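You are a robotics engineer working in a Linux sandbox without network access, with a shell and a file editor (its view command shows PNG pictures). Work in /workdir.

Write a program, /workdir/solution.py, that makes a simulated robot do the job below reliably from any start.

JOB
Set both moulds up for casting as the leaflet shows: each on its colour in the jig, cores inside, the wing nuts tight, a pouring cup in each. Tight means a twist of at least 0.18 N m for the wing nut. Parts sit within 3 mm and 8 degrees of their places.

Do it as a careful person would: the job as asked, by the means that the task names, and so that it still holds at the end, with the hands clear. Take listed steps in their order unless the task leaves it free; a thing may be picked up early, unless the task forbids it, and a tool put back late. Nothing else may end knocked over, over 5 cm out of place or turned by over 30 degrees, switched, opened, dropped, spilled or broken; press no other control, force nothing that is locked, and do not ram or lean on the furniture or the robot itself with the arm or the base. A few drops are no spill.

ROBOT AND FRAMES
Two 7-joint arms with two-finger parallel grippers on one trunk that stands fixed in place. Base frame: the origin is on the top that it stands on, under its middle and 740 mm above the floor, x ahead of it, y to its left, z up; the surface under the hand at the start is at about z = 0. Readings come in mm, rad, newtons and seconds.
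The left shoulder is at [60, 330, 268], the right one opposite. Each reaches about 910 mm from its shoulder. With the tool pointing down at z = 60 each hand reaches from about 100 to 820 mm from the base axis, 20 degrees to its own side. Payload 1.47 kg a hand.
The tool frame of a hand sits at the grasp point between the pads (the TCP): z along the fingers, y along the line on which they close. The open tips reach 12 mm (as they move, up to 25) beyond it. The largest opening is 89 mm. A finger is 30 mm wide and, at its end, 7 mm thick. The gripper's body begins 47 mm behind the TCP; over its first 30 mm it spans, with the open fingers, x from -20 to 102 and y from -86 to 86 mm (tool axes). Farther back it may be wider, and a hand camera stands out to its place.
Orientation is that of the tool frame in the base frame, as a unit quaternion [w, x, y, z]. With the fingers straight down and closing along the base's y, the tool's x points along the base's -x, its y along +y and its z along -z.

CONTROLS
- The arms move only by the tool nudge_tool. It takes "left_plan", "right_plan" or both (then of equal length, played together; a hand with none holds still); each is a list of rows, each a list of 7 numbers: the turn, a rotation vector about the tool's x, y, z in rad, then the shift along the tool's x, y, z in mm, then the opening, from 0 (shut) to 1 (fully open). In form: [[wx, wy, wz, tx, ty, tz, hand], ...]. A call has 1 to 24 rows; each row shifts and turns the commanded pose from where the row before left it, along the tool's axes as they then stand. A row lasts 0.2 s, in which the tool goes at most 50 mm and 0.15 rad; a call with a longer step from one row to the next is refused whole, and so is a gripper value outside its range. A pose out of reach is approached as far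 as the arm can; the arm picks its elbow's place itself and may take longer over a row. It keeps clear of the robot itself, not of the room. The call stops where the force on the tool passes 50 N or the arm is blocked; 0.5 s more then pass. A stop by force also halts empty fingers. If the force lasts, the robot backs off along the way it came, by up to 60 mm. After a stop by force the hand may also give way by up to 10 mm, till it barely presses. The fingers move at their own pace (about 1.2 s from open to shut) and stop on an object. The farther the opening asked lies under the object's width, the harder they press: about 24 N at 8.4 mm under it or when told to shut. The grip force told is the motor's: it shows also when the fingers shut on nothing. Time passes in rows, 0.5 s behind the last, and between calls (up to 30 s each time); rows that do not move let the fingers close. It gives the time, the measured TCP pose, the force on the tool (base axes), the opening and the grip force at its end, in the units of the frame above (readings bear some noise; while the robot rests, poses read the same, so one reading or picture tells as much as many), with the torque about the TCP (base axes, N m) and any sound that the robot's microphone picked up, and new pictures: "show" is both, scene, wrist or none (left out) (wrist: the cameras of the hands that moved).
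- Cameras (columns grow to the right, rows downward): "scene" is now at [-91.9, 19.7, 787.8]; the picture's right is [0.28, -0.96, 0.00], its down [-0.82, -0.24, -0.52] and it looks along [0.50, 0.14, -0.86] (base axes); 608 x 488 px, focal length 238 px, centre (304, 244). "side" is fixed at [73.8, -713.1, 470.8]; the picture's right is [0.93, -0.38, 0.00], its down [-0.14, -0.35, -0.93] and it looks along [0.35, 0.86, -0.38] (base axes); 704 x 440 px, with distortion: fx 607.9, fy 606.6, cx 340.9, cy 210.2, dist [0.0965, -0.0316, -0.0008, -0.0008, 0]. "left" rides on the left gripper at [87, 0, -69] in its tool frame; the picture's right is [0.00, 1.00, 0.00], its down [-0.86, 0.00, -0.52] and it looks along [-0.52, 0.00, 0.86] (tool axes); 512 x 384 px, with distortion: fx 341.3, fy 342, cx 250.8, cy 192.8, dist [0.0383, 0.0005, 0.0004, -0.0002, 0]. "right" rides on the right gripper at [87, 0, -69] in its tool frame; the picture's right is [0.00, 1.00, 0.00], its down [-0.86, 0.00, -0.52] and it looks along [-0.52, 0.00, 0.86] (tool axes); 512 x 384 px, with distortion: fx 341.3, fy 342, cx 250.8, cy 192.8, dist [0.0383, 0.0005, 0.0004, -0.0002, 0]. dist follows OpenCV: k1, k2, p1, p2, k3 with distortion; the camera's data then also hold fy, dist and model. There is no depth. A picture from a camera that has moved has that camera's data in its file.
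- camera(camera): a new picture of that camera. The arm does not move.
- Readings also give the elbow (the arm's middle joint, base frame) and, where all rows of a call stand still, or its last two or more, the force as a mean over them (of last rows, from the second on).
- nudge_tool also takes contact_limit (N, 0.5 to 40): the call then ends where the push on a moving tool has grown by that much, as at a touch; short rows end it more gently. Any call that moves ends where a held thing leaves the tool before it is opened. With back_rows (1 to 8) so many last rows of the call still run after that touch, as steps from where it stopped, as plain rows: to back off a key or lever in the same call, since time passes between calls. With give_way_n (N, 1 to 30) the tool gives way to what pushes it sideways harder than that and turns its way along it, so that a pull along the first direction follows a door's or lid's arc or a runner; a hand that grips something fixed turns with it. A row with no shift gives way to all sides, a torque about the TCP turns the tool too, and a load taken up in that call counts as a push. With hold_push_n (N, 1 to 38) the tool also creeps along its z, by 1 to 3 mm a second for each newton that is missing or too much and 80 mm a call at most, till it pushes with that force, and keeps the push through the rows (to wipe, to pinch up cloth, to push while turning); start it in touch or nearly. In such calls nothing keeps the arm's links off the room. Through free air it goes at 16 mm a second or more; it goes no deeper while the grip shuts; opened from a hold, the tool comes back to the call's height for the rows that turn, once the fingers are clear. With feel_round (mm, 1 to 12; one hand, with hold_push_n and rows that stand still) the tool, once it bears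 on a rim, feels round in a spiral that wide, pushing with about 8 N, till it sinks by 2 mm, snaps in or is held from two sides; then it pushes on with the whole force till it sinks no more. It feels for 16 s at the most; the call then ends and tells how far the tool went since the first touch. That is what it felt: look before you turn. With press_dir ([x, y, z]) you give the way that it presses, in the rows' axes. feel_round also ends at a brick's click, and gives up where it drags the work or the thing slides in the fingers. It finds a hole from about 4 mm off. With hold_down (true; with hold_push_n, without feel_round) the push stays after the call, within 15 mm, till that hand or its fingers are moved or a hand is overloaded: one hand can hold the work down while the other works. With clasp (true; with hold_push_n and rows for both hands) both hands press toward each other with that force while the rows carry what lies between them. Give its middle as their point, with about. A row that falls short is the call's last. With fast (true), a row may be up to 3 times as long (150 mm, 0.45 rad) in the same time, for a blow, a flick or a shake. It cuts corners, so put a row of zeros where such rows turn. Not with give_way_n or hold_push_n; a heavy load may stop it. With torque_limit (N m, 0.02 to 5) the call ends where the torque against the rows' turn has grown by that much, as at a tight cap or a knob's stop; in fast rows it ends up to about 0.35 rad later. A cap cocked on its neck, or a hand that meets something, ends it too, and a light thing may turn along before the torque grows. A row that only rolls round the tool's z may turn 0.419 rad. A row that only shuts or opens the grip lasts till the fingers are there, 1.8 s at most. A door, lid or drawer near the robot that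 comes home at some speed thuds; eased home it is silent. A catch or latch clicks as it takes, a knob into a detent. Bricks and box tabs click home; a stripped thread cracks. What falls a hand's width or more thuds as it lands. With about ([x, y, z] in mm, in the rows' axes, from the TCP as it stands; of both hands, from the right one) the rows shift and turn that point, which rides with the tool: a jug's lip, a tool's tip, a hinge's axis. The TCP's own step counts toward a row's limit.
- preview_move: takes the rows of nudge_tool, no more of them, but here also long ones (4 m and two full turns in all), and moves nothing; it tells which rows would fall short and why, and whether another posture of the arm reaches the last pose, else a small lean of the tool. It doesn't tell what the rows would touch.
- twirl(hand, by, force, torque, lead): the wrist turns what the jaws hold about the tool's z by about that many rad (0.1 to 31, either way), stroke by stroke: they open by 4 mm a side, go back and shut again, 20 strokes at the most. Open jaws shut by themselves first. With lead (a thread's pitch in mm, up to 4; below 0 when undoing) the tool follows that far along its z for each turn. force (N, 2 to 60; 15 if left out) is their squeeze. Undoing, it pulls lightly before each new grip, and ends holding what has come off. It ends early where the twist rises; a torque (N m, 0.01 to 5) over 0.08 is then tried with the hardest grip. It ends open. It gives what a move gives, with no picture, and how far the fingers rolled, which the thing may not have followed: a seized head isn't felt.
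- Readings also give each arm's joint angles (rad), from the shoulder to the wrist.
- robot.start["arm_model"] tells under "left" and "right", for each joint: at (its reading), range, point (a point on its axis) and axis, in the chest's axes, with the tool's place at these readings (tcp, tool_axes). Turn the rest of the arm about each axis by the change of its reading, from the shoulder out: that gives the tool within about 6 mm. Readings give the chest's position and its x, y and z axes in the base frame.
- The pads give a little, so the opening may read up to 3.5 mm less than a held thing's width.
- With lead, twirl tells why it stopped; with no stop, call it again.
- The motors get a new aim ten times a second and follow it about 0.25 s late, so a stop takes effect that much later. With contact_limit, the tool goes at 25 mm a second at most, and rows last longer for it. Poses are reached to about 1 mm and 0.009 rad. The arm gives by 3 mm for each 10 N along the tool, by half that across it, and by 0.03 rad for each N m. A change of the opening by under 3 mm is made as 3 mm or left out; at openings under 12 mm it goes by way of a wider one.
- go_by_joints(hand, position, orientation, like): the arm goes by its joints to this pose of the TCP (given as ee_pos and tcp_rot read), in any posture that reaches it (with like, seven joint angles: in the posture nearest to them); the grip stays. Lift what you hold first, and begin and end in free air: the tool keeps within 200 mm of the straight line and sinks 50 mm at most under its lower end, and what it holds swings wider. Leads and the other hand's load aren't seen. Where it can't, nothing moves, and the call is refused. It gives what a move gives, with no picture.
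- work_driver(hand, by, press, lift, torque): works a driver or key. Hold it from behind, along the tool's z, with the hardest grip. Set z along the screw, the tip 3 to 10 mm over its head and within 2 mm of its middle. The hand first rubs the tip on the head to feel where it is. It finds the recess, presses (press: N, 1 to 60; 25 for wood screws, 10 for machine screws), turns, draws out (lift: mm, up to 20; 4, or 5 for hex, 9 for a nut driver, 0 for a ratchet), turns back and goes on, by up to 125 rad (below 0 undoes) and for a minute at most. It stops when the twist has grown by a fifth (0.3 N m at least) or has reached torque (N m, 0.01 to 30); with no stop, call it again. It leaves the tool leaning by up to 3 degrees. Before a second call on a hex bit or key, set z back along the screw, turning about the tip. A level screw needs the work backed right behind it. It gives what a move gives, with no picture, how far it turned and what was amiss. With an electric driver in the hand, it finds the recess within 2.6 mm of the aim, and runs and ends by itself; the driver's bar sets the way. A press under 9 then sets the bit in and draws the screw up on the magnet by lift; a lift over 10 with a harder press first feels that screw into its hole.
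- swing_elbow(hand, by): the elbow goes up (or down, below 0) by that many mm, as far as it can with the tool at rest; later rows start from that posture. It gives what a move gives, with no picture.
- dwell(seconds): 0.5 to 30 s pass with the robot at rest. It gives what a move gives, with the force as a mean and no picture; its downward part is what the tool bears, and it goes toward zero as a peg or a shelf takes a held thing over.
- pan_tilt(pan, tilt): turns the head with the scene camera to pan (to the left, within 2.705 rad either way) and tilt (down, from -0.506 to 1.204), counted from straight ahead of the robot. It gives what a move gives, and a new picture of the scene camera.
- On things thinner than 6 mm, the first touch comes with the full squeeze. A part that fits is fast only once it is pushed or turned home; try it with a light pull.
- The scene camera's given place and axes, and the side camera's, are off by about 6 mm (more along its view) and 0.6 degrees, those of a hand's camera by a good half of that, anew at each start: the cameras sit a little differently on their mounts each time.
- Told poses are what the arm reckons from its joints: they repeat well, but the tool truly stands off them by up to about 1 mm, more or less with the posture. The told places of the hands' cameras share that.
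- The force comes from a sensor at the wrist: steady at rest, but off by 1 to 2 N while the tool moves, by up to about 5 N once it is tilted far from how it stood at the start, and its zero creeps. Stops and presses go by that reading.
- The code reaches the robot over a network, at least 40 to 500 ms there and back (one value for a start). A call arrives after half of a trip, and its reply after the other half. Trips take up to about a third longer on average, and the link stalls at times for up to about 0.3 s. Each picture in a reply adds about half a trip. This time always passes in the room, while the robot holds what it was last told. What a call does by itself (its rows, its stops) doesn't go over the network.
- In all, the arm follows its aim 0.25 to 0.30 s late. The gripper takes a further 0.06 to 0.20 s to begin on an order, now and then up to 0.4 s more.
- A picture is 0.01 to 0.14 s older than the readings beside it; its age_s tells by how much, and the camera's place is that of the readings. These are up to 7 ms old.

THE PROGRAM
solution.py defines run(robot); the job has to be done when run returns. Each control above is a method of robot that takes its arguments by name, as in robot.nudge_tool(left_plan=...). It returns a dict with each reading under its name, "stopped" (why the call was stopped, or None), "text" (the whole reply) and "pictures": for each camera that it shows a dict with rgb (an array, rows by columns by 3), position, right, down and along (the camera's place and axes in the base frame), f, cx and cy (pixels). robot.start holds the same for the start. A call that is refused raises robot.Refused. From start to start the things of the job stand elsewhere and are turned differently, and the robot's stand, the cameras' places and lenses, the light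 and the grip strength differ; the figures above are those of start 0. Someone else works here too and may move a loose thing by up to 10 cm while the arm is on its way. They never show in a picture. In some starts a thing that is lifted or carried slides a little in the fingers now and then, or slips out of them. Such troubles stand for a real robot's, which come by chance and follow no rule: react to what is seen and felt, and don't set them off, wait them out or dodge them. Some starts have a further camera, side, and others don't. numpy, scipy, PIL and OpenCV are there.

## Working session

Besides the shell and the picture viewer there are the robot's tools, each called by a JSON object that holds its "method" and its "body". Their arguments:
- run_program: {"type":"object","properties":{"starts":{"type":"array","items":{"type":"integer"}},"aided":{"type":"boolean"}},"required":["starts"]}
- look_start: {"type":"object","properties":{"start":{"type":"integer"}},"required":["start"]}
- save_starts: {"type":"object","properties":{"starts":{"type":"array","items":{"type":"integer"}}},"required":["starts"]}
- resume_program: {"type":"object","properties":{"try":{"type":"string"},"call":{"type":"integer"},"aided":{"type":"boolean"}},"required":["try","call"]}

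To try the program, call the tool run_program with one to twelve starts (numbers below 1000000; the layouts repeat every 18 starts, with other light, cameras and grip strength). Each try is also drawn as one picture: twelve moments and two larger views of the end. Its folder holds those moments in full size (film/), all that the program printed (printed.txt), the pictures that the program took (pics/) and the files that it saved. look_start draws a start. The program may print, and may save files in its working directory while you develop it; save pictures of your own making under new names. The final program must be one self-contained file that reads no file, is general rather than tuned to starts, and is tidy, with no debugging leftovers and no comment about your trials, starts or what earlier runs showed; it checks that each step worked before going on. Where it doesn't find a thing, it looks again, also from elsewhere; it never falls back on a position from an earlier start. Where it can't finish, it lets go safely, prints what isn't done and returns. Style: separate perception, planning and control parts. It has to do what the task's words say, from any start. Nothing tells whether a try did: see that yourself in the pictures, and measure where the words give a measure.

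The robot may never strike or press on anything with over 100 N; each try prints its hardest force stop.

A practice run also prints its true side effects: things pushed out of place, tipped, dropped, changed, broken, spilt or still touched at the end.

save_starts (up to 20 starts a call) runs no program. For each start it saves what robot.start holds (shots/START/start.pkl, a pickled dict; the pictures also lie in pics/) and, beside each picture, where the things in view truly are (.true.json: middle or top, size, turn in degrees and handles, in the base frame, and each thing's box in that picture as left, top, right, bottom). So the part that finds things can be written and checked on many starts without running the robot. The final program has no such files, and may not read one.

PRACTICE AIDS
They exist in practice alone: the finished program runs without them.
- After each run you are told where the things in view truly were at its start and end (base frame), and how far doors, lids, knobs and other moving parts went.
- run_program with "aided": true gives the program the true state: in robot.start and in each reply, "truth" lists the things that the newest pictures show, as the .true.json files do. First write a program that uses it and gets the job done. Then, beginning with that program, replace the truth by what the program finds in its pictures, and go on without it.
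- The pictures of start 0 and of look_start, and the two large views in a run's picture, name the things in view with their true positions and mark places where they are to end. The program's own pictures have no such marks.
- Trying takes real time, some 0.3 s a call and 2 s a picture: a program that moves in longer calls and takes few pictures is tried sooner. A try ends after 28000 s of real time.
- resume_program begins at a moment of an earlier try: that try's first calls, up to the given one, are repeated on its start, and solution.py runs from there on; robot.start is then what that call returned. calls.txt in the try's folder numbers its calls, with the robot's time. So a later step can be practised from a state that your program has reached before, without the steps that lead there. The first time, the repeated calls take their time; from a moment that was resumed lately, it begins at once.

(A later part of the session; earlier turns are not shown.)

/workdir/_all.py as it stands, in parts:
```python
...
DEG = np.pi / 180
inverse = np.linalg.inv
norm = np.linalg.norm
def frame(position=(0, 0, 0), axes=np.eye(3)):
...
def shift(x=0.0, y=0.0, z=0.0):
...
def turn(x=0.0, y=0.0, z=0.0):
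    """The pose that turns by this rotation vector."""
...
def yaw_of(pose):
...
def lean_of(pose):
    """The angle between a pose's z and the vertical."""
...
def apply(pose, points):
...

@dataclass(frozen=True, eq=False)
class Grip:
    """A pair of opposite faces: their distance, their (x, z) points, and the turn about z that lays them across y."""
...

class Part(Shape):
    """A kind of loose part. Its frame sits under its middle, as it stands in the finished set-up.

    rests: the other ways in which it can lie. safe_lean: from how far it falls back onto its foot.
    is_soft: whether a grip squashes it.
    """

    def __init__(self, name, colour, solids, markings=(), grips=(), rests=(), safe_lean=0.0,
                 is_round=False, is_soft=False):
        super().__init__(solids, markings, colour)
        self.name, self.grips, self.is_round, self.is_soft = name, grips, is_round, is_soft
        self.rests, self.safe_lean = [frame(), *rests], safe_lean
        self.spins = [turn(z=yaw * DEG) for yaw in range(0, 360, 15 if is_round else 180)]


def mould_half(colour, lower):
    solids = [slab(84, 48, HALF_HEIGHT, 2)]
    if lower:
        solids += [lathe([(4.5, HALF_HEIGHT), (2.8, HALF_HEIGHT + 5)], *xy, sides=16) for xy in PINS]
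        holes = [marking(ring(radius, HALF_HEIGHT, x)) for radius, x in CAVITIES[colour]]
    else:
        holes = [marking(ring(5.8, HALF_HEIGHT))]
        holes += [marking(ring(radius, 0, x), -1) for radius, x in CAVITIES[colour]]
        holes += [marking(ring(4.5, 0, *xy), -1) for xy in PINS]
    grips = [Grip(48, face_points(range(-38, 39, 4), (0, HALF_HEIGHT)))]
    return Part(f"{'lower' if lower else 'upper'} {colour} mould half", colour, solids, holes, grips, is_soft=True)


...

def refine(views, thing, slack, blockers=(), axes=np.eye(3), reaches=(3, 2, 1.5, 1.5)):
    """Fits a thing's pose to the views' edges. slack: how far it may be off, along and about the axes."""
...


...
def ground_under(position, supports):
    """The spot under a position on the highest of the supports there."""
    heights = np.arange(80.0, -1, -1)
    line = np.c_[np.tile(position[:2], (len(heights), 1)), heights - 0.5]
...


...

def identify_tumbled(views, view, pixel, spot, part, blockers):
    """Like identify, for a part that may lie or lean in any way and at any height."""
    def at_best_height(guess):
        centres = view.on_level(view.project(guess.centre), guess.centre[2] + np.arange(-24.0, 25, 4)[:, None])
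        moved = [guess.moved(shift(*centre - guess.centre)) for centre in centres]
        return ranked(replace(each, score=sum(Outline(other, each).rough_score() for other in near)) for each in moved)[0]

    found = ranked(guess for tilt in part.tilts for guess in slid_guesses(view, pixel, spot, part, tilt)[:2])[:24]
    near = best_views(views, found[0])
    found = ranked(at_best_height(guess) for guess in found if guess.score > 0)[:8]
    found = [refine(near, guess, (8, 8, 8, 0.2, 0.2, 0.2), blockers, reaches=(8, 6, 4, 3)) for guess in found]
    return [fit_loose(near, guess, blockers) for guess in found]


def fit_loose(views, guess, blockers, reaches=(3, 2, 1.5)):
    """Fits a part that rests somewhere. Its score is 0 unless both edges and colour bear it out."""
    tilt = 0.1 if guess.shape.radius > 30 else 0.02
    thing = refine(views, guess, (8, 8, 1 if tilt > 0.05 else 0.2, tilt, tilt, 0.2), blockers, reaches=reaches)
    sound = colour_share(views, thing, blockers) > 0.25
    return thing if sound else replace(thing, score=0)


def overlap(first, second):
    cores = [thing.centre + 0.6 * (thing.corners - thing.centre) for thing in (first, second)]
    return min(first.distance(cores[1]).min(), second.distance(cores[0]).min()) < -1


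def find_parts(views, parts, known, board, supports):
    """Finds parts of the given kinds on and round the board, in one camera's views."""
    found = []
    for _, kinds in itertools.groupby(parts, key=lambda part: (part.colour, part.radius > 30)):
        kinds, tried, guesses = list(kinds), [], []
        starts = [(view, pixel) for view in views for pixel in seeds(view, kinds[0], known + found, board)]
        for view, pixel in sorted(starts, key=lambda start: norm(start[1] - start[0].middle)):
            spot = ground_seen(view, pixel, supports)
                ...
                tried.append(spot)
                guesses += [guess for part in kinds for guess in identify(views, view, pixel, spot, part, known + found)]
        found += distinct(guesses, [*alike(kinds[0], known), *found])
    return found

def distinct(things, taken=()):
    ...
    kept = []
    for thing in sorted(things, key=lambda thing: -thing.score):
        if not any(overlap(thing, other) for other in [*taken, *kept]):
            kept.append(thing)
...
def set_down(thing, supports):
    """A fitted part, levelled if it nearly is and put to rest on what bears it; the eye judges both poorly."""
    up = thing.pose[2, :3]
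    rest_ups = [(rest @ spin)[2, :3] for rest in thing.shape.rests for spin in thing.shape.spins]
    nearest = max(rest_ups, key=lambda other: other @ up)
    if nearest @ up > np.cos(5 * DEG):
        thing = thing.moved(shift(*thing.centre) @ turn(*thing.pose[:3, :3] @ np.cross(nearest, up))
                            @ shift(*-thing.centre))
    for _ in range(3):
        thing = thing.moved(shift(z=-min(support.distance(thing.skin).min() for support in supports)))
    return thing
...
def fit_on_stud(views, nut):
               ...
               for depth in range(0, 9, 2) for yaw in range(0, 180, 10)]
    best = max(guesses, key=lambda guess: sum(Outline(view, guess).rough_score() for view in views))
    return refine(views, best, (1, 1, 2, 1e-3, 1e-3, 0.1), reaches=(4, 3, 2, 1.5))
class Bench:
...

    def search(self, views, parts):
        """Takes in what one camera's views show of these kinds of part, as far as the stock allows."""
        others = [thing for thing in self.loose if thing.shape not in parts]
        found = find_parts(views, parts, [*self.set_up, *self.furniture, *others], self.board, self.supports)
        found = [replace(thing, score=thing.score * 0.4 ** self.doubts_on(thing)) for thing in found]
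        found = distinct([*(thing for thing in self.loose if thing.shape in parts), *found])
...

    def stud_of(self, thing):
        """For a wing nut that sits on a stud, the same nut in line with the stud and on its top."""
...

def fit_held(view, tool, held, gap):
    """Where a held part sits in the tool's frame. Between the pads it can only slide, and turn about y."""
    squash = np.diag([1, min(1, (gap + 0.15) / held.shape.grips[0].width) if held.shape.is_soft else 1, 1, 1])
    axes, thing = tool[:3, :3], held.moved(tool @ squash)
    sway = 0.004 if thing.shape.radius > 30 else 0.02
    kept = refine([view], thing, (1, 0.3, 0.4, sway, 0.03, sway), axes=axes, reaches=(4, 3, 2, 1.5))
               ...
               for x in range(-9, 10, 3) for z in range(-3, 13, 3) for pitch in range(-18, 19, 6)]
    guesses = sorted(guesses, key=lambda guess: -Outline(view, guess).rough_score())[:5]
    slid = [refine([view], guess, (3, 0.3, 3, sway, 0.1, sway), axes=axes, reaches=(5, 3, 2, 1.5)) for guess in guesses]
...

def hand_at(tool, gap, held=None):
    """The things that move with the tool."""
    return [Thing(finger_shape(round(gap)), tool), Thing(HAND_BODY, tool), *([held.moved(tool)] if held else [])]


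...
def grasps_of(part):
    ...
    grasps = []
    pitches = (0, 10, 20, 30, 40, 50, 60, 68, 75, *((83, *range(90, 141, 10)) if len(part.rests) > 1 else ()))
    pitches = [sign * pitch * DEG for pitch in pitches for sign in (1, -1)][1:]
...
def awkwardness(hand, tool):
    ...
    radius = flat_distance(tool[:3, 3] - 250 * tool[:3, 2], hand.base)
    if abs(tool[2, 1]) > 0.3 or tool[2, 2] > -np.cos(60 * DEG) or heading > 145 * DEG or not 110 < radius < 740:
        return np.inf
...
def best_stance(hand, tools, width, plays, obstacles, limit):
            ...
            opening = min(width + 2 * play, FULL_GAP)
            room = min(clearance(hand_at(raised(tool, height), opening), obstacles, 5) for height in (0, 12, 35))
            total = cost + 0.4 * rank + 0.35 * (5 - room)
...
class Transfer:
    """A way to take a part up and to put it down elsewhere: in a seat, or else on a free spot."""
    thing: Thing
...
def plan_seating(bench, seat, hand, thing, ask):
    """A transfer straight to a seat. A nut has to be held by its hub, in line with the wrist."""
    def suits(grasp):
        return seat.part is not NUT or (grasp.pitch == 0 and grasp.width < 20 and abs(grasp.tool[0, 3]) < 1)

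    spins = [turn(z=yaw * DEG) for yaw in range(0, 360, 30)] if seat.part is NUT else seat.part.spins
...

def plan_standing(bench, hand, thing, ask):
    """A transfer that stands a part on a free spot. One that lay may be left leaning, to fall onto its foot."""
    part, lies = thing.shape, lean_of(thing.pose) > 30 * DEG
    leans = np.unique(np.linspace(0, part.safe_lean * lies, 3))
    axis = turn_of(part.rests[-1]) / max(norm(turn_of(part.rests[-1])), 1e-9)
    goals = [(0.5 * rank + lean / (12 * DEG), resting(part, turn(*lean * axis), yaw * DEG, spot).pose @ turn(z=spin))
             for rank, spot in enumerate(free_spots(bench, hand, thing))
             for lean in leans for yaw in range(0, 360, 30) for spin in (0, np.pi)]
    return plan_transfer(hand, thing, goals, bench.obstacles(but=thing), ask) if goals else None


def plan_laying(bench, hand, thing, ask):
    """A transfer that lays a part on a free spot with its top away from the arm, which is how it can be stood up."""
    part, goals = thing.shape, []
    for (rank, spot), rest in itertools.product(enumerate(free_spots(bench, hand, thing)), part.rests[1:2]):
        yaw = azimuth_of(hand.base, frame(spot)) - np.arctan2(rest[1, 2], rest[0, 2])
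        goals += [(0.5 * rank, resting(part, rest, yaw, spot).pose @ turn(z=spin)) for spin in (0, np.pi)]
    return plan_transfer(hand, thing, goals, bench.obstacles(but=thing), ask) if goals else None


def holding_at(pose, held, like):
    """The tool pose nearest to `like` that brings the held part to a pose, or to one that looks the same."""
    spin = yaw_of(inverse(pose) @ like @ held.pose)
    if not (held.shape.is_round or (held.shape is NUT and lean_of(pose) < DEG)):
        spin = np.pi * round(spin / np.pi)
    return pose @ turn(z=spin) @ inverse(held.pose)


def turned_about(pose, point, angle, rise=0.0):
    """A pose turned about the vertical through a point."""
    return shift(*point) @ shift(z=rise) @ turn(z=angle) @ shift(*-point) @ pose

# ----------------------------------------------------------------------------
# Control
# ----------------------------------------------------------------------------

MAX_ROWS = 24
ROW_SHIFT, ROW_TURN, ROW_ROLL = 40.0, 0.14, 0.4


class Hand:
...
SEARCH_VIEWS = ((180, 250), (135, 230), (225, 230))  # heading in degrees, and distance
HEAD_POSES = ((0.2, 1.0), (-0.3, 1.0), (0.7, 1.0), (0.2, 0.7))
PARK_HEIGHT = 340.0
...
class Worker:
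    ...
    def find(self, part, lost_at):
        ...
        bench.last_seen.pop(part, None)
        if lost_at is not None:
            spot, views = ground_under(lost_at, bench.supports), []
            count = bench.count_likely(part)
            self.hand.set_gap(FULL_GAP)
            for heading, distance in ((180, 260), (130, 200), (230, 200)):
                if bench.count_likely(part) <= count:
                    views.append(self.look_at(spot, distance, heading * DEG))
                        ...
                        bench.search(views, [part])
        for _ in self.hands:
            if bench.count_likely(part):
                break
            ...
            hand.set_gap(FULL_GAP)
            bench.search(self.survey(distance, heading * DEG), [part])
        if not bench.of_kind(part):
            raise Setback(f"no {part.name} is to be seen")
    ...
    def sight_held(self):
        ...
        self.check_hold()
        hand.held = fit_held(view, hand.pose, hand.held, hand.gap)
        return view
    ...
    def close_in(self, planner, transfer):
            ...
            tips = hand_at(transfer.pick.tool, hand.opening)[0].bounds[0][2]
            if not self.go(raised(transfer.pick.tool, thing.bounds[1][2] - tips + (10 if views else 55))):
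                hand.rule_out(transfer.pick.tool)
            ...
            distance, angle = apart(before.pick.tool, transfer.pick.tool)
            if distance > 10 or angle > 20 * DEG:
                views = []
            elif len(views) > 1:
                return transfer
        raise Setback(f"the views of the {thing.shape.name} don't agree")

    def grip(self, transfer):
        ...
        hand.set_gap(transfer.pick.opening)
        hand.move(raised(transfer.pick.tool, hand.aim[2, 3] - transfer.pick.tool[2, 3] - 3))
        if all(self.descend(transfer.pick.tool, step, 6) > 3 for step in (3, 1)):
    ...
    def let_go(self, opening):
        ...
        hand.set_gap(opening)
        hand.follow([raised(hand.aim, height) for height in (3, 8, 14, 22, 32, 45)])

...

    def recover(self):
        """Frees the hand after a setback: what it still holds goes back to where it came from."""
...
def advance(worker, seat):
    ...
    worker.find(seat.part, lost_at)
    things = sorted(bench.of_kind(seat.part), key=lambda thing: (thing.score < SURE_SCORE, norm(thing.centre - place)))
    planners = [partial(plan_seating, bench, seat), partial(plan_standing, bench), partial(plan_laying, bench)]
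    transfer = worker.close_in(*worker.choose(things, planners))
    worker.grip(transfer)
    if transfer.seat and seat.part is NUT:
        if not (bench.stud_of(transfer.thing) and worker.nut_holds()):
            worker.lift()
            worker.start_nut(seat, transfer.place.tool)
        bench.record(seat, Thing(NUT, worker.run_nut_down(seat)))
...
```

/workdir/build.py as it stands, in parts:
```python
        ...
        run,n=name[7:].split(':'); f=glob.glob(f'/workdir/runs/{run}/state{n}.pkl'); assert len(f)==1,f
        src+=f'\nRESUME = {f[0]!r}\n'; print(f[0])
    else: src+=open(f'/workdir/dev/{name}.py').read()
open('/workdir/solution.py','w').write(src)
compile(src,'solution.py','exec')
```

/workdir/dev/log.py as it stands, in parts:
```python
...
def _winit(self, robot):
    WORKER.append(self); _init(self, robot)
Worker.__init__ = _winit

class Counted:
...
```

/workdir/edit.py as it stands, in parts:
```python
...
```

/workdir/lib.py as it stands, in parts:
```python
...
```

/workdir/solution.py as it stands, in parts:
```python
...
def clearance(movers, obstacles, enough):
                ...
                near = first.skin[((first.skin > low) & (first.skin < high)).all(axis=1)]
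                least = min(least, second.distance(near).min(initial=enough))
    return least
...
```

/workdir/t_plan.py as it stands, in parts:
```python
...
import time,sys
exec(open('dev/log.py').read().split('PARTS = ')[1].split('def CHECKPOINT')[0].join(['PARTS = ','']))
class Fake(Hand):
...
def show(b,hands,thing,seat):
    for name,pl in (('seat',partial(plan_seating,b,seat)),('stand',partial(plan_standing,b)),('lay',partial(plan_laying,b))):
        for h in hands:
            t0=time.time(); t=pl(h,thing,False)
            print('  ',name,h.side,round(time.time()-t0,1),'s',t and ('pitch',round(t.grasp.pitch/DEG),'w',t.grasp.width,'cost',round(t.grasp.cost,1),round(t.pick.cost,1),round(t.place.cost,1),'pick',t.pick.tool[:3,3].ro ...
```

```bash
cd /workdir; rm -rf src_bak5; cp -r src src_bak5; cat > /tmp/e1.py <<'EOF'
from edit import *
# models
between('20','class Part(Shape):','def mould_half','''class Part(Shape):
    """A kind of loose part. Its frame sits under its middle, as it stands in the finished set-up.

    rests: the other ways in which it is apt to lie. on_side: the way of lying from which it can be stood up.
    safe_lean: from how far it falls back onto its foot. is_soft: whether a grip squashes it.
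    """

    def __init__(self, name, colour, solids, markings=(), grips=(), rests=(), on_side=None, safe_lean=0.0,
                 is_round=False, is_soft=False):
        super().__init__(solids, markings, colour)
        self.name, self.grips, self.is_round, self.is_soft = name, grips, is_round, is_soft
        self.rests, self.on_side, self.safe_lean = [frame(), *rests], next(iter(rests), on_side), safe_lean
        self.spins = [turn(z=yaw * DEG) for yaw in range(0, 360, 15 if is_round else 180)]

    @cached_property
    def tilts(self):
        """Turns that stand for all the ways in which it can lean."""
        leans = np.arange(0, 181, 15) * DEG
        counts = [1 if self.is_round else max(1, round(12 * np.sin(lean))) for lean in leans]
        return [turn(y=lean) @ turn(z=np.pi * index / count)
                for lean, count in zip(leans, counts) for index in range(count)]


''')
sub('20','''    grips = [Grip(48, face_points(range(-38, 39, 4), (0, HALF_HEIGHT)))]
    return Part(f"{'lower' if lower else 'upper'} {colour} mould half", colour, solids, holes, grips, is_soft=True)
''','''    grips = [Grip(48, face_points(range(-38, 39, 4), (0, HALF_HEIGHT))),
             Grip(84, face_points(range(-22, 23, 4), (0, HALF_HEIGHT)), 90 * DEG)]
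    return Part(f"{'lower' if lower else 'upper'} {colour} mould half", colour, solids, holes, grips,
                on_side=turn(x=90 * DEG), safe_lean=20 * DEG, is_soft=True)
''')
# perception
sub('36','heights = np.arange(80.0, -1, -1)','heights = np.arange(80.0, -1, -1)')
between('36','def identify_tumbled','def overlap','''def identify_tumbled(views, view, pixel, spot, part, blockers):
    """Like identify, for a part that may also lean in any way and at any height; that is less likely."""
    def at_best_height(guess):
        centres = view.on_level(view.project(guess.centre), guess.centre[2] + np.arange(-24.0, 25, 4)[:, None])
        return max((guess.moved(shift(*centre - guess.centre)) for centre in centres),
                   key=lambda moved: rough_score(near, moved))

    found = ranked(guess for tilt in part.tilts for guess in slid_guesses(view, pixel, spot, part, tilt)[:2])[:24]
    near = best_views(views, found[0])
    found = [at_best_height(guess) for guess in found if guess.score > 0]
    found = [refine(near, guess, (8, 8, 8, 0.2, 0.2, 0.2), blockers, reaches=(8, 6, 4, 3))
             for guess in sorted(found, key=lambda guess: -rough_score(near, guess))[:8]]
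    found = [fit_loose(near, guess, blockers) for guess in found]
    return [*identify(views, view, pixel, spot, part, blockers), *(replace(fit, score=0.85 * fit.score) for fit in found)]


def turn_to_rest(thing):
    """The turn, as a rotation vector, that brings a part into its nearest rest."""
    up = thing.pose[2, :3]
    rest_ups = [(rest @ spin)[2, :3] for rest in thing.shape.rests for spin in thing.shape.spins]
    nearest = max(rest_ups, key=lambda other: other @ up)
    axis = np.cross(nearest, up)
    return thing.pose[:3, :3] @ axis * np.arctan2(norm(axis), nearest @ up) / max(norm(axis), 1e-9)


def fit_loose(views, guess, blockers, reaches=(3, 2, 1.5)):
    """Fits a part that rests somewhere. Its score is 0 unless its colour bears it out, too."""
    may_lean = guess.shape.radius > 30 or norm(turn_to_rest(guess)) > 2 * DEG
    slack = (8, 8, 1, 0.1, 0.1, 0.2) if may_lean else (8, 8, 0.2, 0.02, 0.02, 0.2)
    thing = refine(views, guess, slack, blockers, reaches=reaches)
    return thing if colour_share(views, thing, blockers) > 0.25 else replace(thing, score=0)


''')
sub('36','def find_parts(views, parts, known, board, supports):','def find_parts(views, parts, known, board, supports, method):')
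sub('36','''guesses += [guess for part in kinds for guess in identify(views, view, pixel, spot, part, known + found)]
        found += distinct(guesses, ''','''guesses += [guess for part in kinds for guess in method(views, view, pixel, spot, part, known + found)]
        found += distinct([guess for guess in guesses if guess.score > 0], ''')
sub('36','for thing in sorted(things, key=lambda thing: -thing.score):\n        if not any','for thing in ranked(things):\n        if not any')
between('36','    up = thing.pose[2, :3]\n    rest_ups = [(rest @ spin)[2, :3] for rest in thing.shape.rests for spin in thing.shape.spins]\n    nearest = max(rest_ups, key=lambda other: other @ up)\n    if nearest','    for _ in range(3):\n        thing = thing.moved','''    if thing.shape is BAR and lean_of(thing.pose) > 90 * DEG:
        thing = flipped(thing)
    levelling = turn_to_rest(thing)
    if norm(levelling) < 5 * DEG:
        thing = thing.moved(shift(*thing.centre) @ turn(*levelling) @ shift(*-thing.centre))
''')
sub('36','key=lambda guess: sum(Outline(view, guess).rough_score() for view in views))','key=lambda guess: rough_score(views, guess))')
sub('30','def refine(views,','''def rough_score(views, thing):
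    return sum(Outline(view, thing).rough_score() for view in views)


def refine(views,''')
sub('38','def search(self, views, parts):','def search(self, views, parts, method=identify):')
sub('38','self.board, self.supports)\n        found = [replace','self.board, self.supports, method)\n        found = [replace')
sub('38','key=lambda guess: -Outline(view, guess).rough_score())[:5]','key=lambda guess: -rough_score([view], guess))[:5]')
sub('38','def fit_held(view, tool, held, gap):','def fit_held(view, tool, held, squash):')
sub('38','''    """Where a held part sits in the tool's frame. Between the pads it can only slide, and turn about y."""
    squash = np.diag([1, min(1, (gap + 0.15) / held.shape.grips[0].width) if held.shape.is_soft else 1, 1, 1])
''','''    """Where a held part sits in the tool's frame. Between the pads it can only slide, and turn about y.
    squash: the share of its width that they leave it."""
    squash = np.diag([1, min(1, squash) if held.shape.is_soft else 1, 1, 1])
''')
sub('55','fit_held(view, hand.pose, hand.held, hand.gap)','fit_held(view, hand.pose, hand.held, (hand.gap + 0.15) / self.transfer.grasp.width)')
sub('38','''    def stud_of(self''','''    def lies_on_jig(self, thing):
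        x, y, _ = apply(inverse(self.jig_pose), thing.centre)
        return PLATE.distance(np.array([(x, y, -1)]))[0] < 0

    def stud_of(self''')
# planning
sub('40','''


def hand_at(''','''

def backed(tool, height):
    """A tool pose drawn back to be this much higher, as steeply as the pads slide along what is between them."""
    way = np.array([0, 0, 1]) - tool[2, 1] * tool[:3, 1]
    return shift(*way * height / way[2]) @ tool


def hand_at(''')
sub('40','if len(part.rests) > 1 else ()))','if part.on_side is not None else ()))')
sub('40','if abs(tool[2, 1]) > 0.3 or','if abs(tool[2, 1]) > 0.72 or')
sub('40','hand_at(raised(tool, height), opening)','hand_at(backed(tool, height), opening)')
sub('40','''    """A way to take a part up and to put it down elsewhere: in a seat, or else on a free spot."""''','''    """A way to bring a part elsewhere: into a seat, or else to a free spot. Without a grasp, it is dragged."""''')
sub('40','''    """A transfer straight to a seat. A nut has to be held by its hub, in line with the wrist."""
    def suits(grasp):
        return seat.part is not NUT or (grasp.pitch == 0 and grasp.width < 20 and abs(grasp.tool[0, 3]) < 1)
''','''    """A transfer straight to a seat, by the part's first grip. A nut has to be held in line with the wrist."""
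    def suits(grasp):
        in_line = grasp.pitch == 0 and abs(grasp.tool[0, 3]) < 1
        return grasp.width == seat.part.grips[0].width and (in_line or seat.part is not NUT)
''')
between('40','def plan_standing','def holding_at','''def plan_standing(bench, hand, thing, ask):
    """A transfer that stands a part on a free spot. One that lay may be left leaning, to fall onto its foot."""
    part, leans = thing.shape, [frame()]
    if part.safe_lean and lean_of(thing.pose) > 30 * DEG:
        leans += [blend(frame(), part.on_side, share * part.safe_lean / lean_of(part.on_side)) for share in (0.5, 1)]
    goals = [(0.5 * rank + lean_of(lean) / (12 * DEG), resting(part, lean, yaw * DEG, spot).pose @ turn(z=spin))
             for rank, spot in enumerate(free_spots(bench, hand, thing))
             for lean in leans for yaw in range(0, 360, 30) for spin in (0, np.pi)]
    return plan_transfer(hand, thing, goals, bench.obstacles(but=thing), ask) if goals else None


def plan_laying(bench, hand, thing, ask):
    """A transfer that lays a part on a free spot with its top away from the arm, which is how it can be stood up."""
    part, rest, goals = thing.shape, thing.shape.on_side, []
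    for rank, spot in enumerate(free_spots(bench, hand, thing) if rest is not None else []):
        yaw = azimuth_of(hand.base, frame(spot)) - np.arctan2(rest[1, 2], rest[0, 2])
        goals += [(0.5 * rank, resting(part, rest, yaw, spot).pose @ turn(z=spin)) for spin in (0, np.pi)]
    return plan_transfer(hand, thing, goals, bench.obstacles(but=thing), ask) if goals else None


def plan_dragging(bench, hand, thing, ask):
    """A drag of a part, under the shut fingers, to where it has more room round it."""
    (_, _, low), (_, _, high) = thing.bounds
    walls = [other for other in bench.blockers(but=thing) if other.bounds[1][2] > low + 3]
    least_room, shares = clearance([thing], walls, 1) - 1.5, (0.1, 0.25, 0.5, 0.75, 1)
    top = thing.skin[thing.skin[:, 2] > high - 1.5].mean(axis=0) + (0, 0, tip_depth(0))
    tools = [tool_pose(hand.base, top, heading * DEG) for heading in range(45, 316, 15)]
    options = []
    for yaw, length in itertools.product(range(0, 360, 30), (35, 70)):
        way = apply(turn(z=yaw_of(bench.jig_pose) + yaw * DEG), (length, 0, 0))
        rooms = [clearance([thing.moved(shift(*share * way))], walls, 25) for share in shares]
        if min(rooms) > least_room:
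            cost = (25 - rooms[-1]) / 4 + length / 70 + max(0, bench.board.distance((thing.centre + way)[None] * (1, 1, 0))[0]) / 10
            options += [(cost + awkwardness(hand, tool), tool, way) for tool in tools]
    for cost, tool, way in sorted(options, key=lambda option: option[0]):
        moving = [piece for share in (0, *shares) for piece in hand_at(shift(*share * way) @ tool, 0)]
        if cost < np.inf and clearance(moving, bench.obstacles(but=thing), 3) > 2 and hand.reaches(tool, ask) is not False:
            return Transfer(thing, None, Stance(tool, 0, cost), Stance(shift(*way) @ tool, 0, cost), cost)
    return None


''')
# work
between('55','        if lost_at is not None:\n            spot, views','        for _ in self.hands:\n            if bench.count_likely','''        if lost_at is not None:
            spot = ground_under(lost_at, bench.supports)
            self.hand.set_gap(FULL_GAP)
            views = [self.look_at(spot, distance, heading * DEG) for heading, distance in NEAR_SEARCH_VIEWS]
            bench.search(views, [part], identify_tumbled)
''')
sub('55','''            bench.search(self.survey(distance, heading * DEG), [part])
''','''            views = self.survey(distance, heading * DEG)
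            for method in (identify, identify_tumbled):
                if not bench.count_likely(part):
                    bench.search(views, [part], method)
''')
sub('55','HEAD_POSES =','NEAR_SEARCH_VIEWS = ((180, 260), (130, 200), (230, 200))\nHEAD_POSES =')
sub('55','self.go(raised(transfer.pick.tool, thing.bounds','self.go(backed(transfer.pick.tool, thing.bounds')
sub('55','''            if distance > 10 or angle > 20 * DEG:
                views = []
            elif len(views) > 1:
                return transfer
''','''            if distance > 10 or angle > 20 * DEG:
                views = []
            if len(views) > 1 or not transfer.grasp:
                return transfer
''')
sub('55','hand.move(raised(transfer.pick.tool, hand.aim[2, 3]','hand.move(backed(transfer.pick.tool, hand.aim[2, 3]')
sub('55','hand.follow([raised(hand.aim, height) for height in (3, 8','hand.follow([backed(hand.aim, height) for height in (3, 8')
sub('55','''    def recover(self):''','''    def drag(self, transfer):
        """Presses lightly on a part with the shut fingers and draws it along; it is then to be looked for."""
        hand, bench, thing = self.hand, self.bench, transfer.thing
        way = transfer.place.tool[:3, 3] - transfer.pick.tool[:3, 3]
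        LOG('  drag', hand.side, transfer.pick.tool[:3, 3], way, round(heading_of(hand.base, transfer.pick.tool) / DEG))
        self.go(raised(transfer.pick.tool, 8), gently=True)
        if -8 < self.descend(raised(transfer.pick.tool, -10), 1, 3) - 10 < 6:
            hand.press(subdivide([hand.aim, shift(*way) @ hand.aim], 4), hold_push_n=4, contact_limit=8)
        LOG('  dragged', hand.pose[:3, 3] - transfer.pick.tool[:3, 3], hand.force, hand.stopped)
        hand.rule_out(transfer.pick.tool)
        hand.move(raised(hand.aim, 40), 10)
        bench.forget(thing)
        bench.doubted = [old for old in bench.doubted if not overlap(old, thing)]
        bench.last_seen[thing.shape] = thing.centre + way

    def recover(self):''')
between('60','    things = sorted(bench.of_kind','    if transfer.seat and seat.part is NUT','''    things = sorted(bench.of_kind(seat.part), key=lambda thing: (thing.score < SURE_SCORE, norm(thing.centre - place)))
    things = list(filter(bench.lies_on_jig, things)) or things
    planners = [partial(planner, bench) for planner in (partial(plan_seating, seat=seat), plan_standing, plan_laying, plan_dragging)]
    transfer = worker.close_in(*worker.choose(things, planners))
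    if not transfer.grasp:
        return worker.drag(transfer)
    worker.grip(transfer)
''')
sub('60','''[partial(planner, bench) for planner in (partial(plan_seating, seat=seat), plan_standing, plan_laying, plan_dragging)]
''','''[partial(plan_seating, bench, seat), *(partial(plan, bench) for plan in (plan_standing, plan_laying))]
    planners.insert(0 if bench.doubts_on(things[0]) > 2 else 3, partial(plan_dragging, bench))
''')
EOF
python /tmp/e1.py && cat lib.py && python build.py log short && sed -i "s/('lay',partial(plan_laying,b)))/('lay',partial(plan_laying,b)),('drag',partial(plan_dragging,b)))/; s/round(t.grasp.pitch\/DEG),'w',t.grasp.width,'cost',round(t.grasp.cost,1)/t.grasp and (round(t.grasp.pitch\/DEG),'w',t.grasp.width,'cost',round(t.grasp.cost,1))/" t_plan.py
cat > t_x.py <<'EOF'
from t_plan import *
for run,n,name in (('031_start45',741,'pouring cup'),('031_start49',361,'clamp bar')):
    ns=sorted(int(f.split('state')[1][:-4]) for f in glob.glob(f'runs/{run}/state*.pkl')); print([k for k in ns if k>=n])
    for k in [k for k in ns if k>=n][:2]:
        b,hands=state(run,k); print(k,[(t.shape.name,t.centre.round()) for t in b.loose+b.doubted if t.shape.name==name])
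    for thing in [t for t in b.loose+b.doubted if t.shape.name==name][-1:]:
        b.forget(thing); show(b,hands,thing,next(s for s in SEATS if s not in b.placed))
EOF
python t_x.py
```

```text
[741, 761, 770, 823, 879, 901, 910]
741 []
761 [('pouring cup', array([362., 105.,  34.]))]
   seat left 13.7 s None
   seat right 7.0 s None
   stand left 13.5 s None
   stand right 7.3 s None
   lay left 9.6 s None
   lay right 2.0 s None
[361, 381, 390, 443, 499, 555, 611]
361 []
381 [('clamp bar', array([403., 115.,  14.]))]
   seat left 2.6 s None
   seat right 2.2 s None
   stand left 2.7 s None
   stand right 2.8 s None
   lay left 0.0 s None
   lay right 0.0 s NoneTraceback (most recent call last):
  File "/tmp/e1.py", line 75, in <module>
    between('36','    up = thing.pose[2, :3]\n    rest_ups = [(rest @ spin)[2, :3] for rest in thing.shape.rests for spin in thing.shape.spins]\n    nearest = max(rest_ups, key=lambda other: other @ up)\n    if nearest','    for _ in range(3):\n        thing = thing.moved','''    if thing.shape is BAR and lean_of(thing.pose) > 90 * DEG:
    ~~~~~~~^^^^^^^^^^^^^^^^^^^^^^^^^^^^^^^^^^^^^^^^^^^^^^^^^^^^^^^^^^^^^^^^^^^^^^^^^^^^^^^^^^^^^^^^^^^^^^^^^^^^^^^^^^^^^^^^^^^^^^^^^^^^^^^^^^^^^^^^^^^^^^^^^^^^^^^^^^^^^^^^^^^^^^^^^^^^^^^^^^^^^^^^^^^^^^^^^^^^^^^^^^^^^^^^^^^^^^^^^^^^^^^^^^^^^^^^^^^^^^^^^^^^^^^^^^^^^^^^^^^^^^^^^^^^^^^^^^^^^^^^^^^^^^^^^^^^^^^^^^^^^^^^^^^^^^^^^^^^^^^^^^^^^^^
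            thing = flipped(thing)
            ^^^^^^^^^^^^^^^^^^^^^^
    ...<2 lines>...
            thing = thing.moved(shift(*thing.centre) @ turn(*levelling) @ shift(*-thing.centre))
            ^^^^^^^^^^^^^^^^^^^^^^^^^^^^^^^^^^^^^^^^^^^^^^^^^^^^^^^^^^^^^^^^^^^^^^^^^^^^^^^^^^^^
    ''')
    ^^^^
  File "/workdir/edit.py", line 7, in between
    p=glob.glob('/workdir/src/'+f+'*.py')[0]; s=open(p).read(); assert s.count(a)==1,(f,s.count(a),a); i=s.index(a); j=s.index(z,i+1) if z else len(s); open(p,'w').write(s[:i]+b+s[j:])
                                                                       ^^^^^^^^^^^^^
AssertionError: ('36', 0, '    up = thing.pose[2, :3]\n    rest_ups = [(rest @ spin)[2, :3] for rest in thing.shape.rests for spin in thing.shape.spins]\n    nearest = max(rest_ups, key=lambda other: other @ up)\n    if nearest')
```

```bash
cd /workdir; cp src_bak5/* src/; grep -n '^def \|^class ' src/36* src/38* | cut -d'(' -f1 | tr '\n' ' '; python - <<'EOF'
s=open('/tmp/e1.py').read()
s=s.replace("between('36','    up = thing.pose","between('38','    up = thing.pose").replace("sub('36','key=lambda guess: sum(Outline","sub('38','key=lambda guess: sum(Outline")
open('/tmp/e1.py','w').write(s)
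EOF
PYTHONPATH=. python /tmp/e1.py 2>&1 | tail -1 | cut -c1-200;  cat lib.py; python build.py log short
```

```text
src/36_parts.py:3:def board_grey src/36_parts.py:10:def find_leaflet src/36_parts.py:31:def find_cloth src/36_parts.py:41:def resting src/36_parts.py:47:def ground_under src/36_parts.py:55:def ground_seen src/36_parts.py:62:def alike src/36_parts.py:68:def seeds src/36_parts.py:92:def colour_share src/36_parts.py:102:def slid_guesses src/36_parts.py:111:def ranked src/36_parts.py:115:def best_views src/36_parts.py:119:def identify src/36_parts.py:126:def identify_tumbled src/36_parts.py:140:def fit_loose src/36_parts.py:148:def overlap src/36_parts.py:153:def find_parts src/36_parts.py:169:def distinct src/38_bench.py:3:def set_down src/38_bench.py:16:def level_spin src/38_bench.py:24:def flipped src/38_bench.py:29:def lead_over_flipped src/38_bench.py:40:def fit_resting src/38_bench.py:51:def fit_on_stud src/38_bench.py:59:class Bench: src/38_bench.py:180:def is_there src/38_bench.py:185:def fit_held import glob,os
def source(pat='[0-9]*'):
    return ''.join(open(f).read() for f in sorted(glob.glob(f'/workdir/src/{pat}.py')))
open('/workdir/_all.py','w').write(source())
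from _all import *
import _all as S
np.set_printoptions(precision=2,suppress=True,linewidth=160)
```

```bash
cd /workdir; sed -i "s/('lay',partial(plan_laying,b)))/('lay',partial(plan_laying,b)),('drag',partial(plan_dragging,b)))/; s/round(t.grasp.pitch\/DEG),'w',t.grasp.width,'cost',round(t.grasp.cost,1)/t.grasp and (round(t.grasp.pitch\/DEG),'w',t.grasp.width,'cost',round(t.grasp.cost,1))/" t_plan.py; time python t_x.py
```

```text
[741, 761, 770, 823, 879, 901, 910]
741 []
761 [('pouring cup', array([362., 105.,  34.]))]
   seat left 27.0 s None
   seat right 14.4 s None
   stand left 26.8 s None
   stand right 12.8 s None
   lay left 19.7 s None
   lay right 3.1 s None
   drag left 1.7 s None
   drag right 1.7 s None
[361, 381, 390, 443, 499, 555, 611]
361 []
381 [('clamp bar', array([403., 115.,  14.]))]
   seat left 2.5 s None
   seat right 2.1 s None
   stand left 2.5 s None
   stand right 2.2 s None
   lay left 0.0 s None
   lay right 0.0 s None
   drag left 0.1 s ('pitch', None, np.float64(0.5), np.float64(0.5), 'pick', array([403., 115.,  43.]), array([-0.,  0., -1.]), 180, 0, 'place', array([434.,  98.,  43.]), array([-0.,  0., -1.]), 180)
   drag right 0.1 s ('pitch', None, np.float64(1.9), np.float64(1.9), 'pick', array([403., 115.,  43.]), array([-0., -0., -1.]), 180, 0, 'place', array([434.,  98.,  43.]), array([-0., -0., -1.]), 183)
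real	1m57.152s
user	1m53.599s
sys	0m0.089s
```

```bash
cd /workdir; grep -A14 '^@741' runs/031_start45/log.txt | cut -c1-150; cat > t_y.py <<'EOF'
from t_plan import *
b,hands=state('031_start45',761)
thing=[t for t in b.loose+b.doubted if t.shape is CUP and t.centre[2]<40][-1]; b.forget(thing)
J=inverse(b.jig_pose); print('in jig',apply(J,thing.centre),(J@thing.pose)[:3,2],thing.bounds)
low,high=thing.bounds[0][2],thing.bounds[1][2]
walls=[o for o in b.blockers(but=thing) if o.bounds[1][2]>low+3]
print([(getattr(o.shape,'name',o.shape.colour),round(clearance([thing],[o],25),1)) for o in walls if clearance([thing],[o],25)<25])
top=thing.skin[thing.skin[:,2]>high-1.5].mean(0)+(0,0,tip_depth(0)); print('top',apply(J,top))
for hd in range(45,316,15):
    tool=tool_pose(hands[0].base,top,hd*DEG); print(hd,[round(clearance([p],b.obstacles(but=thing),9),1) for p in hand_at(tool,0)],end='; ')
EOF
python t_y.py
```

```text
@741 t=1278 SEAT pouring cup
  look115
  jig [-0.1   0.12 -1.1 ] 0.53
  seated [ 0.3   0.26 -0.06] [ 0.26 -0.16 -0.01] 0.12 0.0
  look116
  jig [-0.39  0.29 -0.88] 0.58
  seated [-4.67  4.34 -0.01] [ 0.53  0.84 -0.03] 0.11 0.0
  look117
  jig [ 0.02 -0.01 -0.69] 0.51
  seated [5.04 4.62 0.03] [ 0.38 -0.67  0.01] 0.12 0.0
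  look118
  jig [-0.57 -0.07 -1.2 ] 0.62
  seated [-2.88  7.84  0.02] [ 0.26  0.29 -0.01] 0.15 0.0
  look119
  look120
in jig [42.9  86.49 12.01] [-0.42 -0.84  0.35] (array([339.17,  79.59,  21.81]), array([375.07, 124.81,  55.98]))
[('grey', np.float64(17.4)), ('lower green mould half', np.float64(1.0)), ('small brass core', np.float64(24.1)), ('upper green mould half', np.float64(5.7)), ('clamp bar', np.float64(7.7)), ('wing nut', np.float64(19.5))]
top [36.93 74.64 57.74]
45 [np.float64(-1.5), 9]; 60 [np.float64(-2.3), 9]; 75 [np.float64(-2.0), 9]; 90 [np.float64(-1.5), 9]; 105 [np.float64(-1.9), 9]; 120 [np.float64(-1.0), 9]; 135 [np.float64(-1.1), 9]; 150 [np.float64(-1.9), 9]; 165 [np.float64(-1.4), 9]; 180 [np.float64(-1.9), 9]; 195 [np.float64(-2.4), 9]; 210 [np.float64(-1.7), 9]; 225 [np.float64(-1.5), 9]; 240 [np.float64(-2.3), 9]; 255 [np.float64(-2.0), 9]; 270 [np.float64(-1.5), 9]; 285 [np.float64(-1.9), 9]; 300 [np.float64(-1.0), 9]; 315 [np.float64(-1.1), 9]; 
```

```bash
cd /workdir; cat > /tmp/e2.py <<'EOF'
from edit import *
between('40','def plan_dragging','def holding_at','''def ways_out(bench, thing):
    """The level shifts that take a part into nothing, as (cost, shift) pairs; the more room at the end, the better."""
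    walls = [other for other in bench.blockers(but=thing) if other.bounds[1][2] > thing.bounds[0][2] + 3]
    least_room = clearance([thing], walls, 1) - 1.5
    for yaw, length in itertools.product(range(0, 360, 30), (35, 70)):
        way = bench.jig_pose[:3, :3] @ apply(turn(z=yaw * DEG), (length, 0, 0))
        rooms = [clearance([thing.moved(shift(*share * way))], walls, 25) for share in DRAG_SHARES]
        off_board = max(0, bench.board.distance(np.array([(thing.centre + way) * (1, 1, 0)]))[0])
        if min(rooms) > least_room:
            yield (25 - rooms[-1]) / 4 + length / 70 + off_board / 10, way


def plan_dragging(bench, hand, thing, ask):
    """A drag of a part, under the tips of the shut fingers, to where it has more room round it."""
    def is_free(tool):
        return clearance(hand_at(tool, 0), bench.obstacles(but=thing), 3) > 2

    top = thing.skin[thing.skin[:, 2] > thing.bounds[1][2] - 1.5].mean(axis=0)
    tools = [(np.hypot(x, y) / 6, tool_pose(hand.base, top, heading * DEG) @ shift(x, y, -tip_depth(0)))
             for heading in range(45, 316, 15) for x in (0, 9, -9) for y in (0, 4, -4)]
    tools = [(cost + awkwardness(hand, tool), tool) for cost, tool in tools if is_free(tool)]
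    options = [(first + second, tool, way) for first, way in ways_out(bench, thing) for second, tool in tools]
    for cost, tool, way in sorted(options, key=lambda option: option[0]):
        if (cost < np.inf and all(is_free(shift(*share * way) @ tool) for share in DRAG_SHARES)
                and hand.reaches(tool, ask) is not False):
            return Transfer(thing, None, Stance(tool, 0, cost), Stance(shift(*way) @ tool, 0, cost), cost)
    return None


''')
sub('40','''@dataclass(frozen=True, eq=False)
class Seat:''','''DRAG_SHARES = (0.1, 0.25, 0.5, 0.75, 1)


@dataclass(frozen=True, eq=False)
class Seat:''')
EOF
PYTHONPATH=. python /tmp/e2.py; cat > t_y.py <<'EOF'
from t_plan import *
import cProfile,pstats
b,hands=state('031_start45',761)
thing=[t for t in b.loose+b.doubted if t.shape is CUP and t.centre[2]<40][-1]; b.forget(thing)
t0=time.time(); t=plan_dragging(b,hands[0],thing,False); print(time.time()-t0,t.cost,t.pick.tool[:3,3],t.place.tool[:3,3],heading_of(hands[0].base,t.pick.tool)/DEG)
cProfile.run('plan_standing(b,hands[0],thing,False)','/tmp/p'); pstats.Stats('/tmp/p').sort_stats('cumtime').print_stats(9)
EOF
python t_y.py | cut -c1-130 | grep -v '^$'
```

```text
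0.6173827648162842 2.0000056518269425 [363.37  88.04  79.55] [393.78 105.36  79.53] 180.0
Fri Jan  1 08:12:26 2027    /tmp/p
         16414348 function calls (16407010 primitive calls) in 32.516 seconds
   Ordered by: cumulative time
   List reduced from 189 to 9 due to restriction <9>
   ncalls  tottime  percall  cumtime  percall filename:lineno(function)
        1    0.000    0.000   32.517   32.517 {built-in method builtins.exec}
        1    0.000    0.000   32.517   32.517 <string>:1(<module>)
        1    0.000    0.000   32.517   32.517 /workdir/_all.py:1369(plan_standing)
        1    0.521    0.521   32.509   32.509 /workdir/_all.py:1319(plan_transfer)
     1284    0.039    0.000   25.552    0.020 /workdir/_all.py:1289(best_stance)
     3642    3.769    0.001   25.298    0.007 /workdir/_all.py:240(clearance)
   138884    0.215    0.000   18.153    0.000 /workdir/_all.py:226(distance)
   138884    0.370    0.000   15.395    0.000 /workdir/_all.py:196(distance)
   587045    4.237    0.000   14.016    0.000 /workdir/_all.py:132(distance)
```

```bash
cd /workdir; cat > /tmp/e3.py <<'EOF'
from edit import *
sub('10','                least = min(least, second.distance(near).min(initial=enough))','                least = min(least, second.distance(near).min()) if len(near) else least')
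sub('dev/log.py','''    WORKER.append(self)
    if RESUME:
''','''    global RESUME
    WORKER.append(self)
    if RESUME:
        off = lambda f: sum(norm(h['pose'][:3, 3] - robot.start[h['side'] + '_ee_pos']) for h in pickle.load(open(f, 'rb'))['hands'])
        RESUME = min(RESUME, key=off)
''')
s=open('build.py').read()
s=s.replace("""src+=f'\\nRESUME = {f[0]!r}\\n'; print(f[0])""","""src+=f'\\nRESUME = (RESUME or []) + {f!r}\\n'""")
open('build.py','w').write(s)
EOF
PYTHONPATH=. python /tmp/e3.py; python build.py log short resume=031_start45:741 resume=031_start49:361 resume=031_start46:139; tail -6 solution.py
```

```text
RESUME = (RESUME or []) + ['/workdir/runs/031_start45/state741.pkl']

RESUME = (RESUME or []) + ['/workdir/runs/031_start49/state361.pkl']

RESUME = (RESUME or []) + ['/workdir/runs/031_start46/state139.pkl']
```

{"method": "resume_program", "body": {"try": "031_start45", "call": 741}}

```text
start 45: the program ran to its end; ended at 1763 s after 162 calls; force stops 0; side effects: none; picture: runs/032_start45/film.png
truly, at the start (base frame, mm): lower green mould half middle [222.0, -23.0, 22.0], turned -9.0 degrees; upper green mould half middle [210.0, 308.0, 19.0], turned -37.0 degrees; small brass core middle [350.0, 168.0, 19.0], turned -123.0 degrees; small brass core middle [449.0, 288.0, 19.0], turned 34.0 degrees; lower pink mould half middle [285.0, -155.0, 22.0], turned -90.0 degrees; upper pink mould half middle [285.0, -245.0, 19.0], turned -90.0 degrees; large brass core middle [377.0, -224.0, 19.0], turned 125.0 degrees; clamp bar middle [489.0, 74.0, 14.0], turned 89.0 degrees; pouring cup middle [456.0, 372.0, 30.0], turned -177.0 degrees; pouring cup middle [390.0, -147.0, 30.0], turned -41.0 degrees; wing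 nut middle [285.0, 365.0, 20.0], turned -90.0 degrees; wing nut middle [456.0, -314.0, 20.0], turned 179.0 degrees; casting jig middle [320.0, 20.0, 44.0], turned -90.0 degrees; black project board middle [345.0, 20.0, 11.0], turned -90.0 degrees; casting leaflet middle [630.0, 20.0, 133.0], turned -90.0 degrees
truly, at the end (base frame, mm): lower green mould half middle [320.0, 56.0, 36.0], turned -90.0 degrees; upper green mould half middle [320.0, 56.0, 53.0], turned -90.0 degrees; small brass core middle [301.0, 56.0, 45.0], turned -20.0 degrees; small brass core middle [339.0, 56.0, 45.0], turned 18.0 degrees; lower pink mould half middle [320.0, -16.0, 36.0], turned -90.0 degrees; upper pink mould half middle [320.0, -16.0, 53.0], turned -90.0 degrees; large brass core middle [321.0, -16.0, 45.0], turned 116.0 degrees; clamp bar middle [320.0, 20.0, 68.0], turned 90.0 degrees; pouring cup middle [320.0, -16.0, 78.0], turned -161.0 degrees; pouring cup middle [320.0, 55.0, 78.0], turned 15.0 degrees; wing nut middle [320.0, 110.0, 84.0], turned 88.0 degrees; wing nut middle [320.0, -70.0, 84.0], turned -14.0 degrees; blue t-shirt middle [497.0, 573.0, 44.0], its own corners (two of the hem, then the upper outer ends) [[489.0, 667.0, 3.0], [515.0, 563.0, 2.0], [369.0, 654.0, 12.0], [557.0, 642.0, 1.0]], the middle of its top edge [466.0, 463.0, 5.0], 12% lying open
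Setback: the pouring cup has to be taken in another way.
```

{"method": "resume_program", "body": {"try": "031_start49", "call": 361}}

```text
start 49: the program ran to its end; ended at 1107 s after 199 calls; force stops 0; side effects: none; picture: runs/033_start49/film.png
truly, at the start (base frame, mm): lower green mould half middle [279.0, 319.0, 22.0], turned 94.0 degrees; upper green mould half middle [285.0, 385.0, 19.0], turned -90.0 degrees; small brass core middle [430.0, 230.0, 19.0], turned -72.0 degrees; small brass core middle [356.0, 311.0, 19.0], turned -137.0 degrees; lower pink mould half middle [269.0, -35.0, 22.0], turned -100.0 degrees; upper pink mould half middle [285.0, -145.0, 19.0], turned -90.0 degrees; large brass core middle [279.0, -276.0, 19.0], turned -92.0 degrees; clamp bar middle [482.0, 99.0, 14.0], turned -87.0 degrees; pouring cup middle [458.0, 434.0, 30.0], turned -96.0 degrees; pouring cup middle [485.0, -81.0, 30.0], turned -114.0 degrees; wing nut middle [233.0, 475.0, 20.0], turned 47.0 degrees; wing nut middle [390.0, -238.0, 20.0], turned -102.0 degrees; casting leaflet middle [630.0, 120.0, 133.0], turned -90.0 degrees; black project board middle [345.0, 120.0, 11.0], turned -90.0 degrees; casting jig middle [320.0, 120.0, 44.0], turned -90.0 degrees
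truly, at the end (base frame, mm): lower green mould half middle [320.0, 156.0, 36.0], turned 90.0 degrees; upper green mould half middle [321.0, 155.0, 53.0], turned -90.0 degrees; small brass core middle [340.0, 155.0, 45.0], turned -92.0 degrees; small brass core middle [302.0, 155.0, 45.0], turned 177.0 degrees; lower pink mould half middle [320.0, 83.0, 36.0], turned -90.0 degrees; upper pink mould half middle [317.0, 81.0, 56.0], turned -93.0 degrees; large brass core middle [320.0, 84.0, 45.0], turned -24.0 degrees; clamp bar middle [458.0, 102.0, 14.0], turned -91.0 degrees; pouring cup middle [458.0, 434.0, 30.0], turned -96.0 degrees; pouring cup middle [485.0, -81.0, 30.0], turned -114.0 degrees; wing nut middle [390.0, -238.0, 20.0], turned -102.0 degrees; blue t-shirt middle [498.0, 673.0, 44.0], its own corners (two of the hem, then the upper outer ends) [[490.0, 767.0, 3.0], [516.0, 663.0, 2.0], [369.0, 754.0, 12.0], [557.0, 742.0, 1.0]], the middle of its top edge [466.0, 563.0, 5.0], 12% lying open
Setback: the jig wasn't where it had been.
Setback: the jig wasn't where it had been.
Setback: the jig wasn't where it had been.
Stopped: one step keeps going wrong.
Not done: the clamp bar isn't in its place.
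Not done: the wing nut isn't in its place.
Not done: the wing nut isn't in its place.
Not done: the pouring cup isn't in its place.
Not done: the pouring cup isn't in its place.
```

{"method": "resume_program", "body": {"try": "031_start46", "call": 139}}

```text
start 46: the program ran to its end; ended at 1127 s after 473 calls; force stops 0; side effects: none; picture: runs/034_start46/film.png
truly, at the start (base frame, mm): lower green mould half middle [238.0, 187.0, 22.0], turned -77.0 degrees; upper green mould half middle [202.0, 306.0, 19.0], turned -63.0 degrees; small brass core middle [419.0, 250.0, 19.0], turned -72.0 degrees; small brass core middle [362.0, 166.0, 19.0], turned 33.0 degrees; lower pink mould half middle [285.0, -155.0, 22.0], turned -90.0 degrees; upper pink mould half middle [274.0, -242.0, 19.0], turned 33.0 degrees; large brass core middle [282.0, -343.0, 19.0], turned -2.0 degrees; clamp bar middle [484.0, 71.0, 14.0], turned -95.0 degrees; pouring cup middle [339.0, 414.0, 30.0], turned 14.0 degrees; pouring cup middle [452.0, -131.0, 30.0], turned -83.0 degrees; wing nut middle [285.0, 302.0, 20.0], turned -127.0 degrees; wing nut middle [353.0, -362.0, 20.0], turned 91.0 degrees; casting leaflet middle [630.0, 20.0, 133.0], turned -90.0 degrees; casting jig middle [320.0, 20.0, 44.0], turned -90.0 degrees; black project board middle [345.0, 20.0, 11.0], turned -90.0 degrees
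truly, at the end (base frame, mm): lower green mould half middle [320.0, 57.0, 36.0], turned -90.0 degrees; upper green mould half middle [320.0, 56.0, 53.0], turned -90.0 degrees; small brass core middle [301.0, 56.0, 45.0], turned -83.0 degrees; small brass core middle [339.0, 57.0, 45.0], turned -2.0 degrees; lower pink mould half middle [320.0, -15.0, 36.0], turned -90.0 degrees; upper pink mould half middle [320.0, -15.0, 53.0], turned 90.0 degrees; large brass core middle [320.0, -15.0, 45.0], turned 68.0 degrees; clamp bar middle [320.0, 21.0, 68.0], turned -90.0 degrees; pouring cup middle [320.0, -15.0, 78.0], turned -63.0 degrees; pouring cup middle [320.0, 56.0, 78.0], turned -24.0 degrees; wing nut middle [320.0, 110.0, 84.0], turned -95.0 degrees; wing nut middle [320.0, -70.0, 84.0], turned -14.0 degrees; blue t-shirt middle [497.0, 573.0, 44.0], its own corners (two of the hem, then the upper outer ends) [[489.0, 667.0, 3.0], [515.0, 563.0, 2.0], [369.0, 654.0, 12.0], [557.0, 642.0, 1.0]], the middle of its top edge [466.0, 463.0, 5.0], 12% lying open
```

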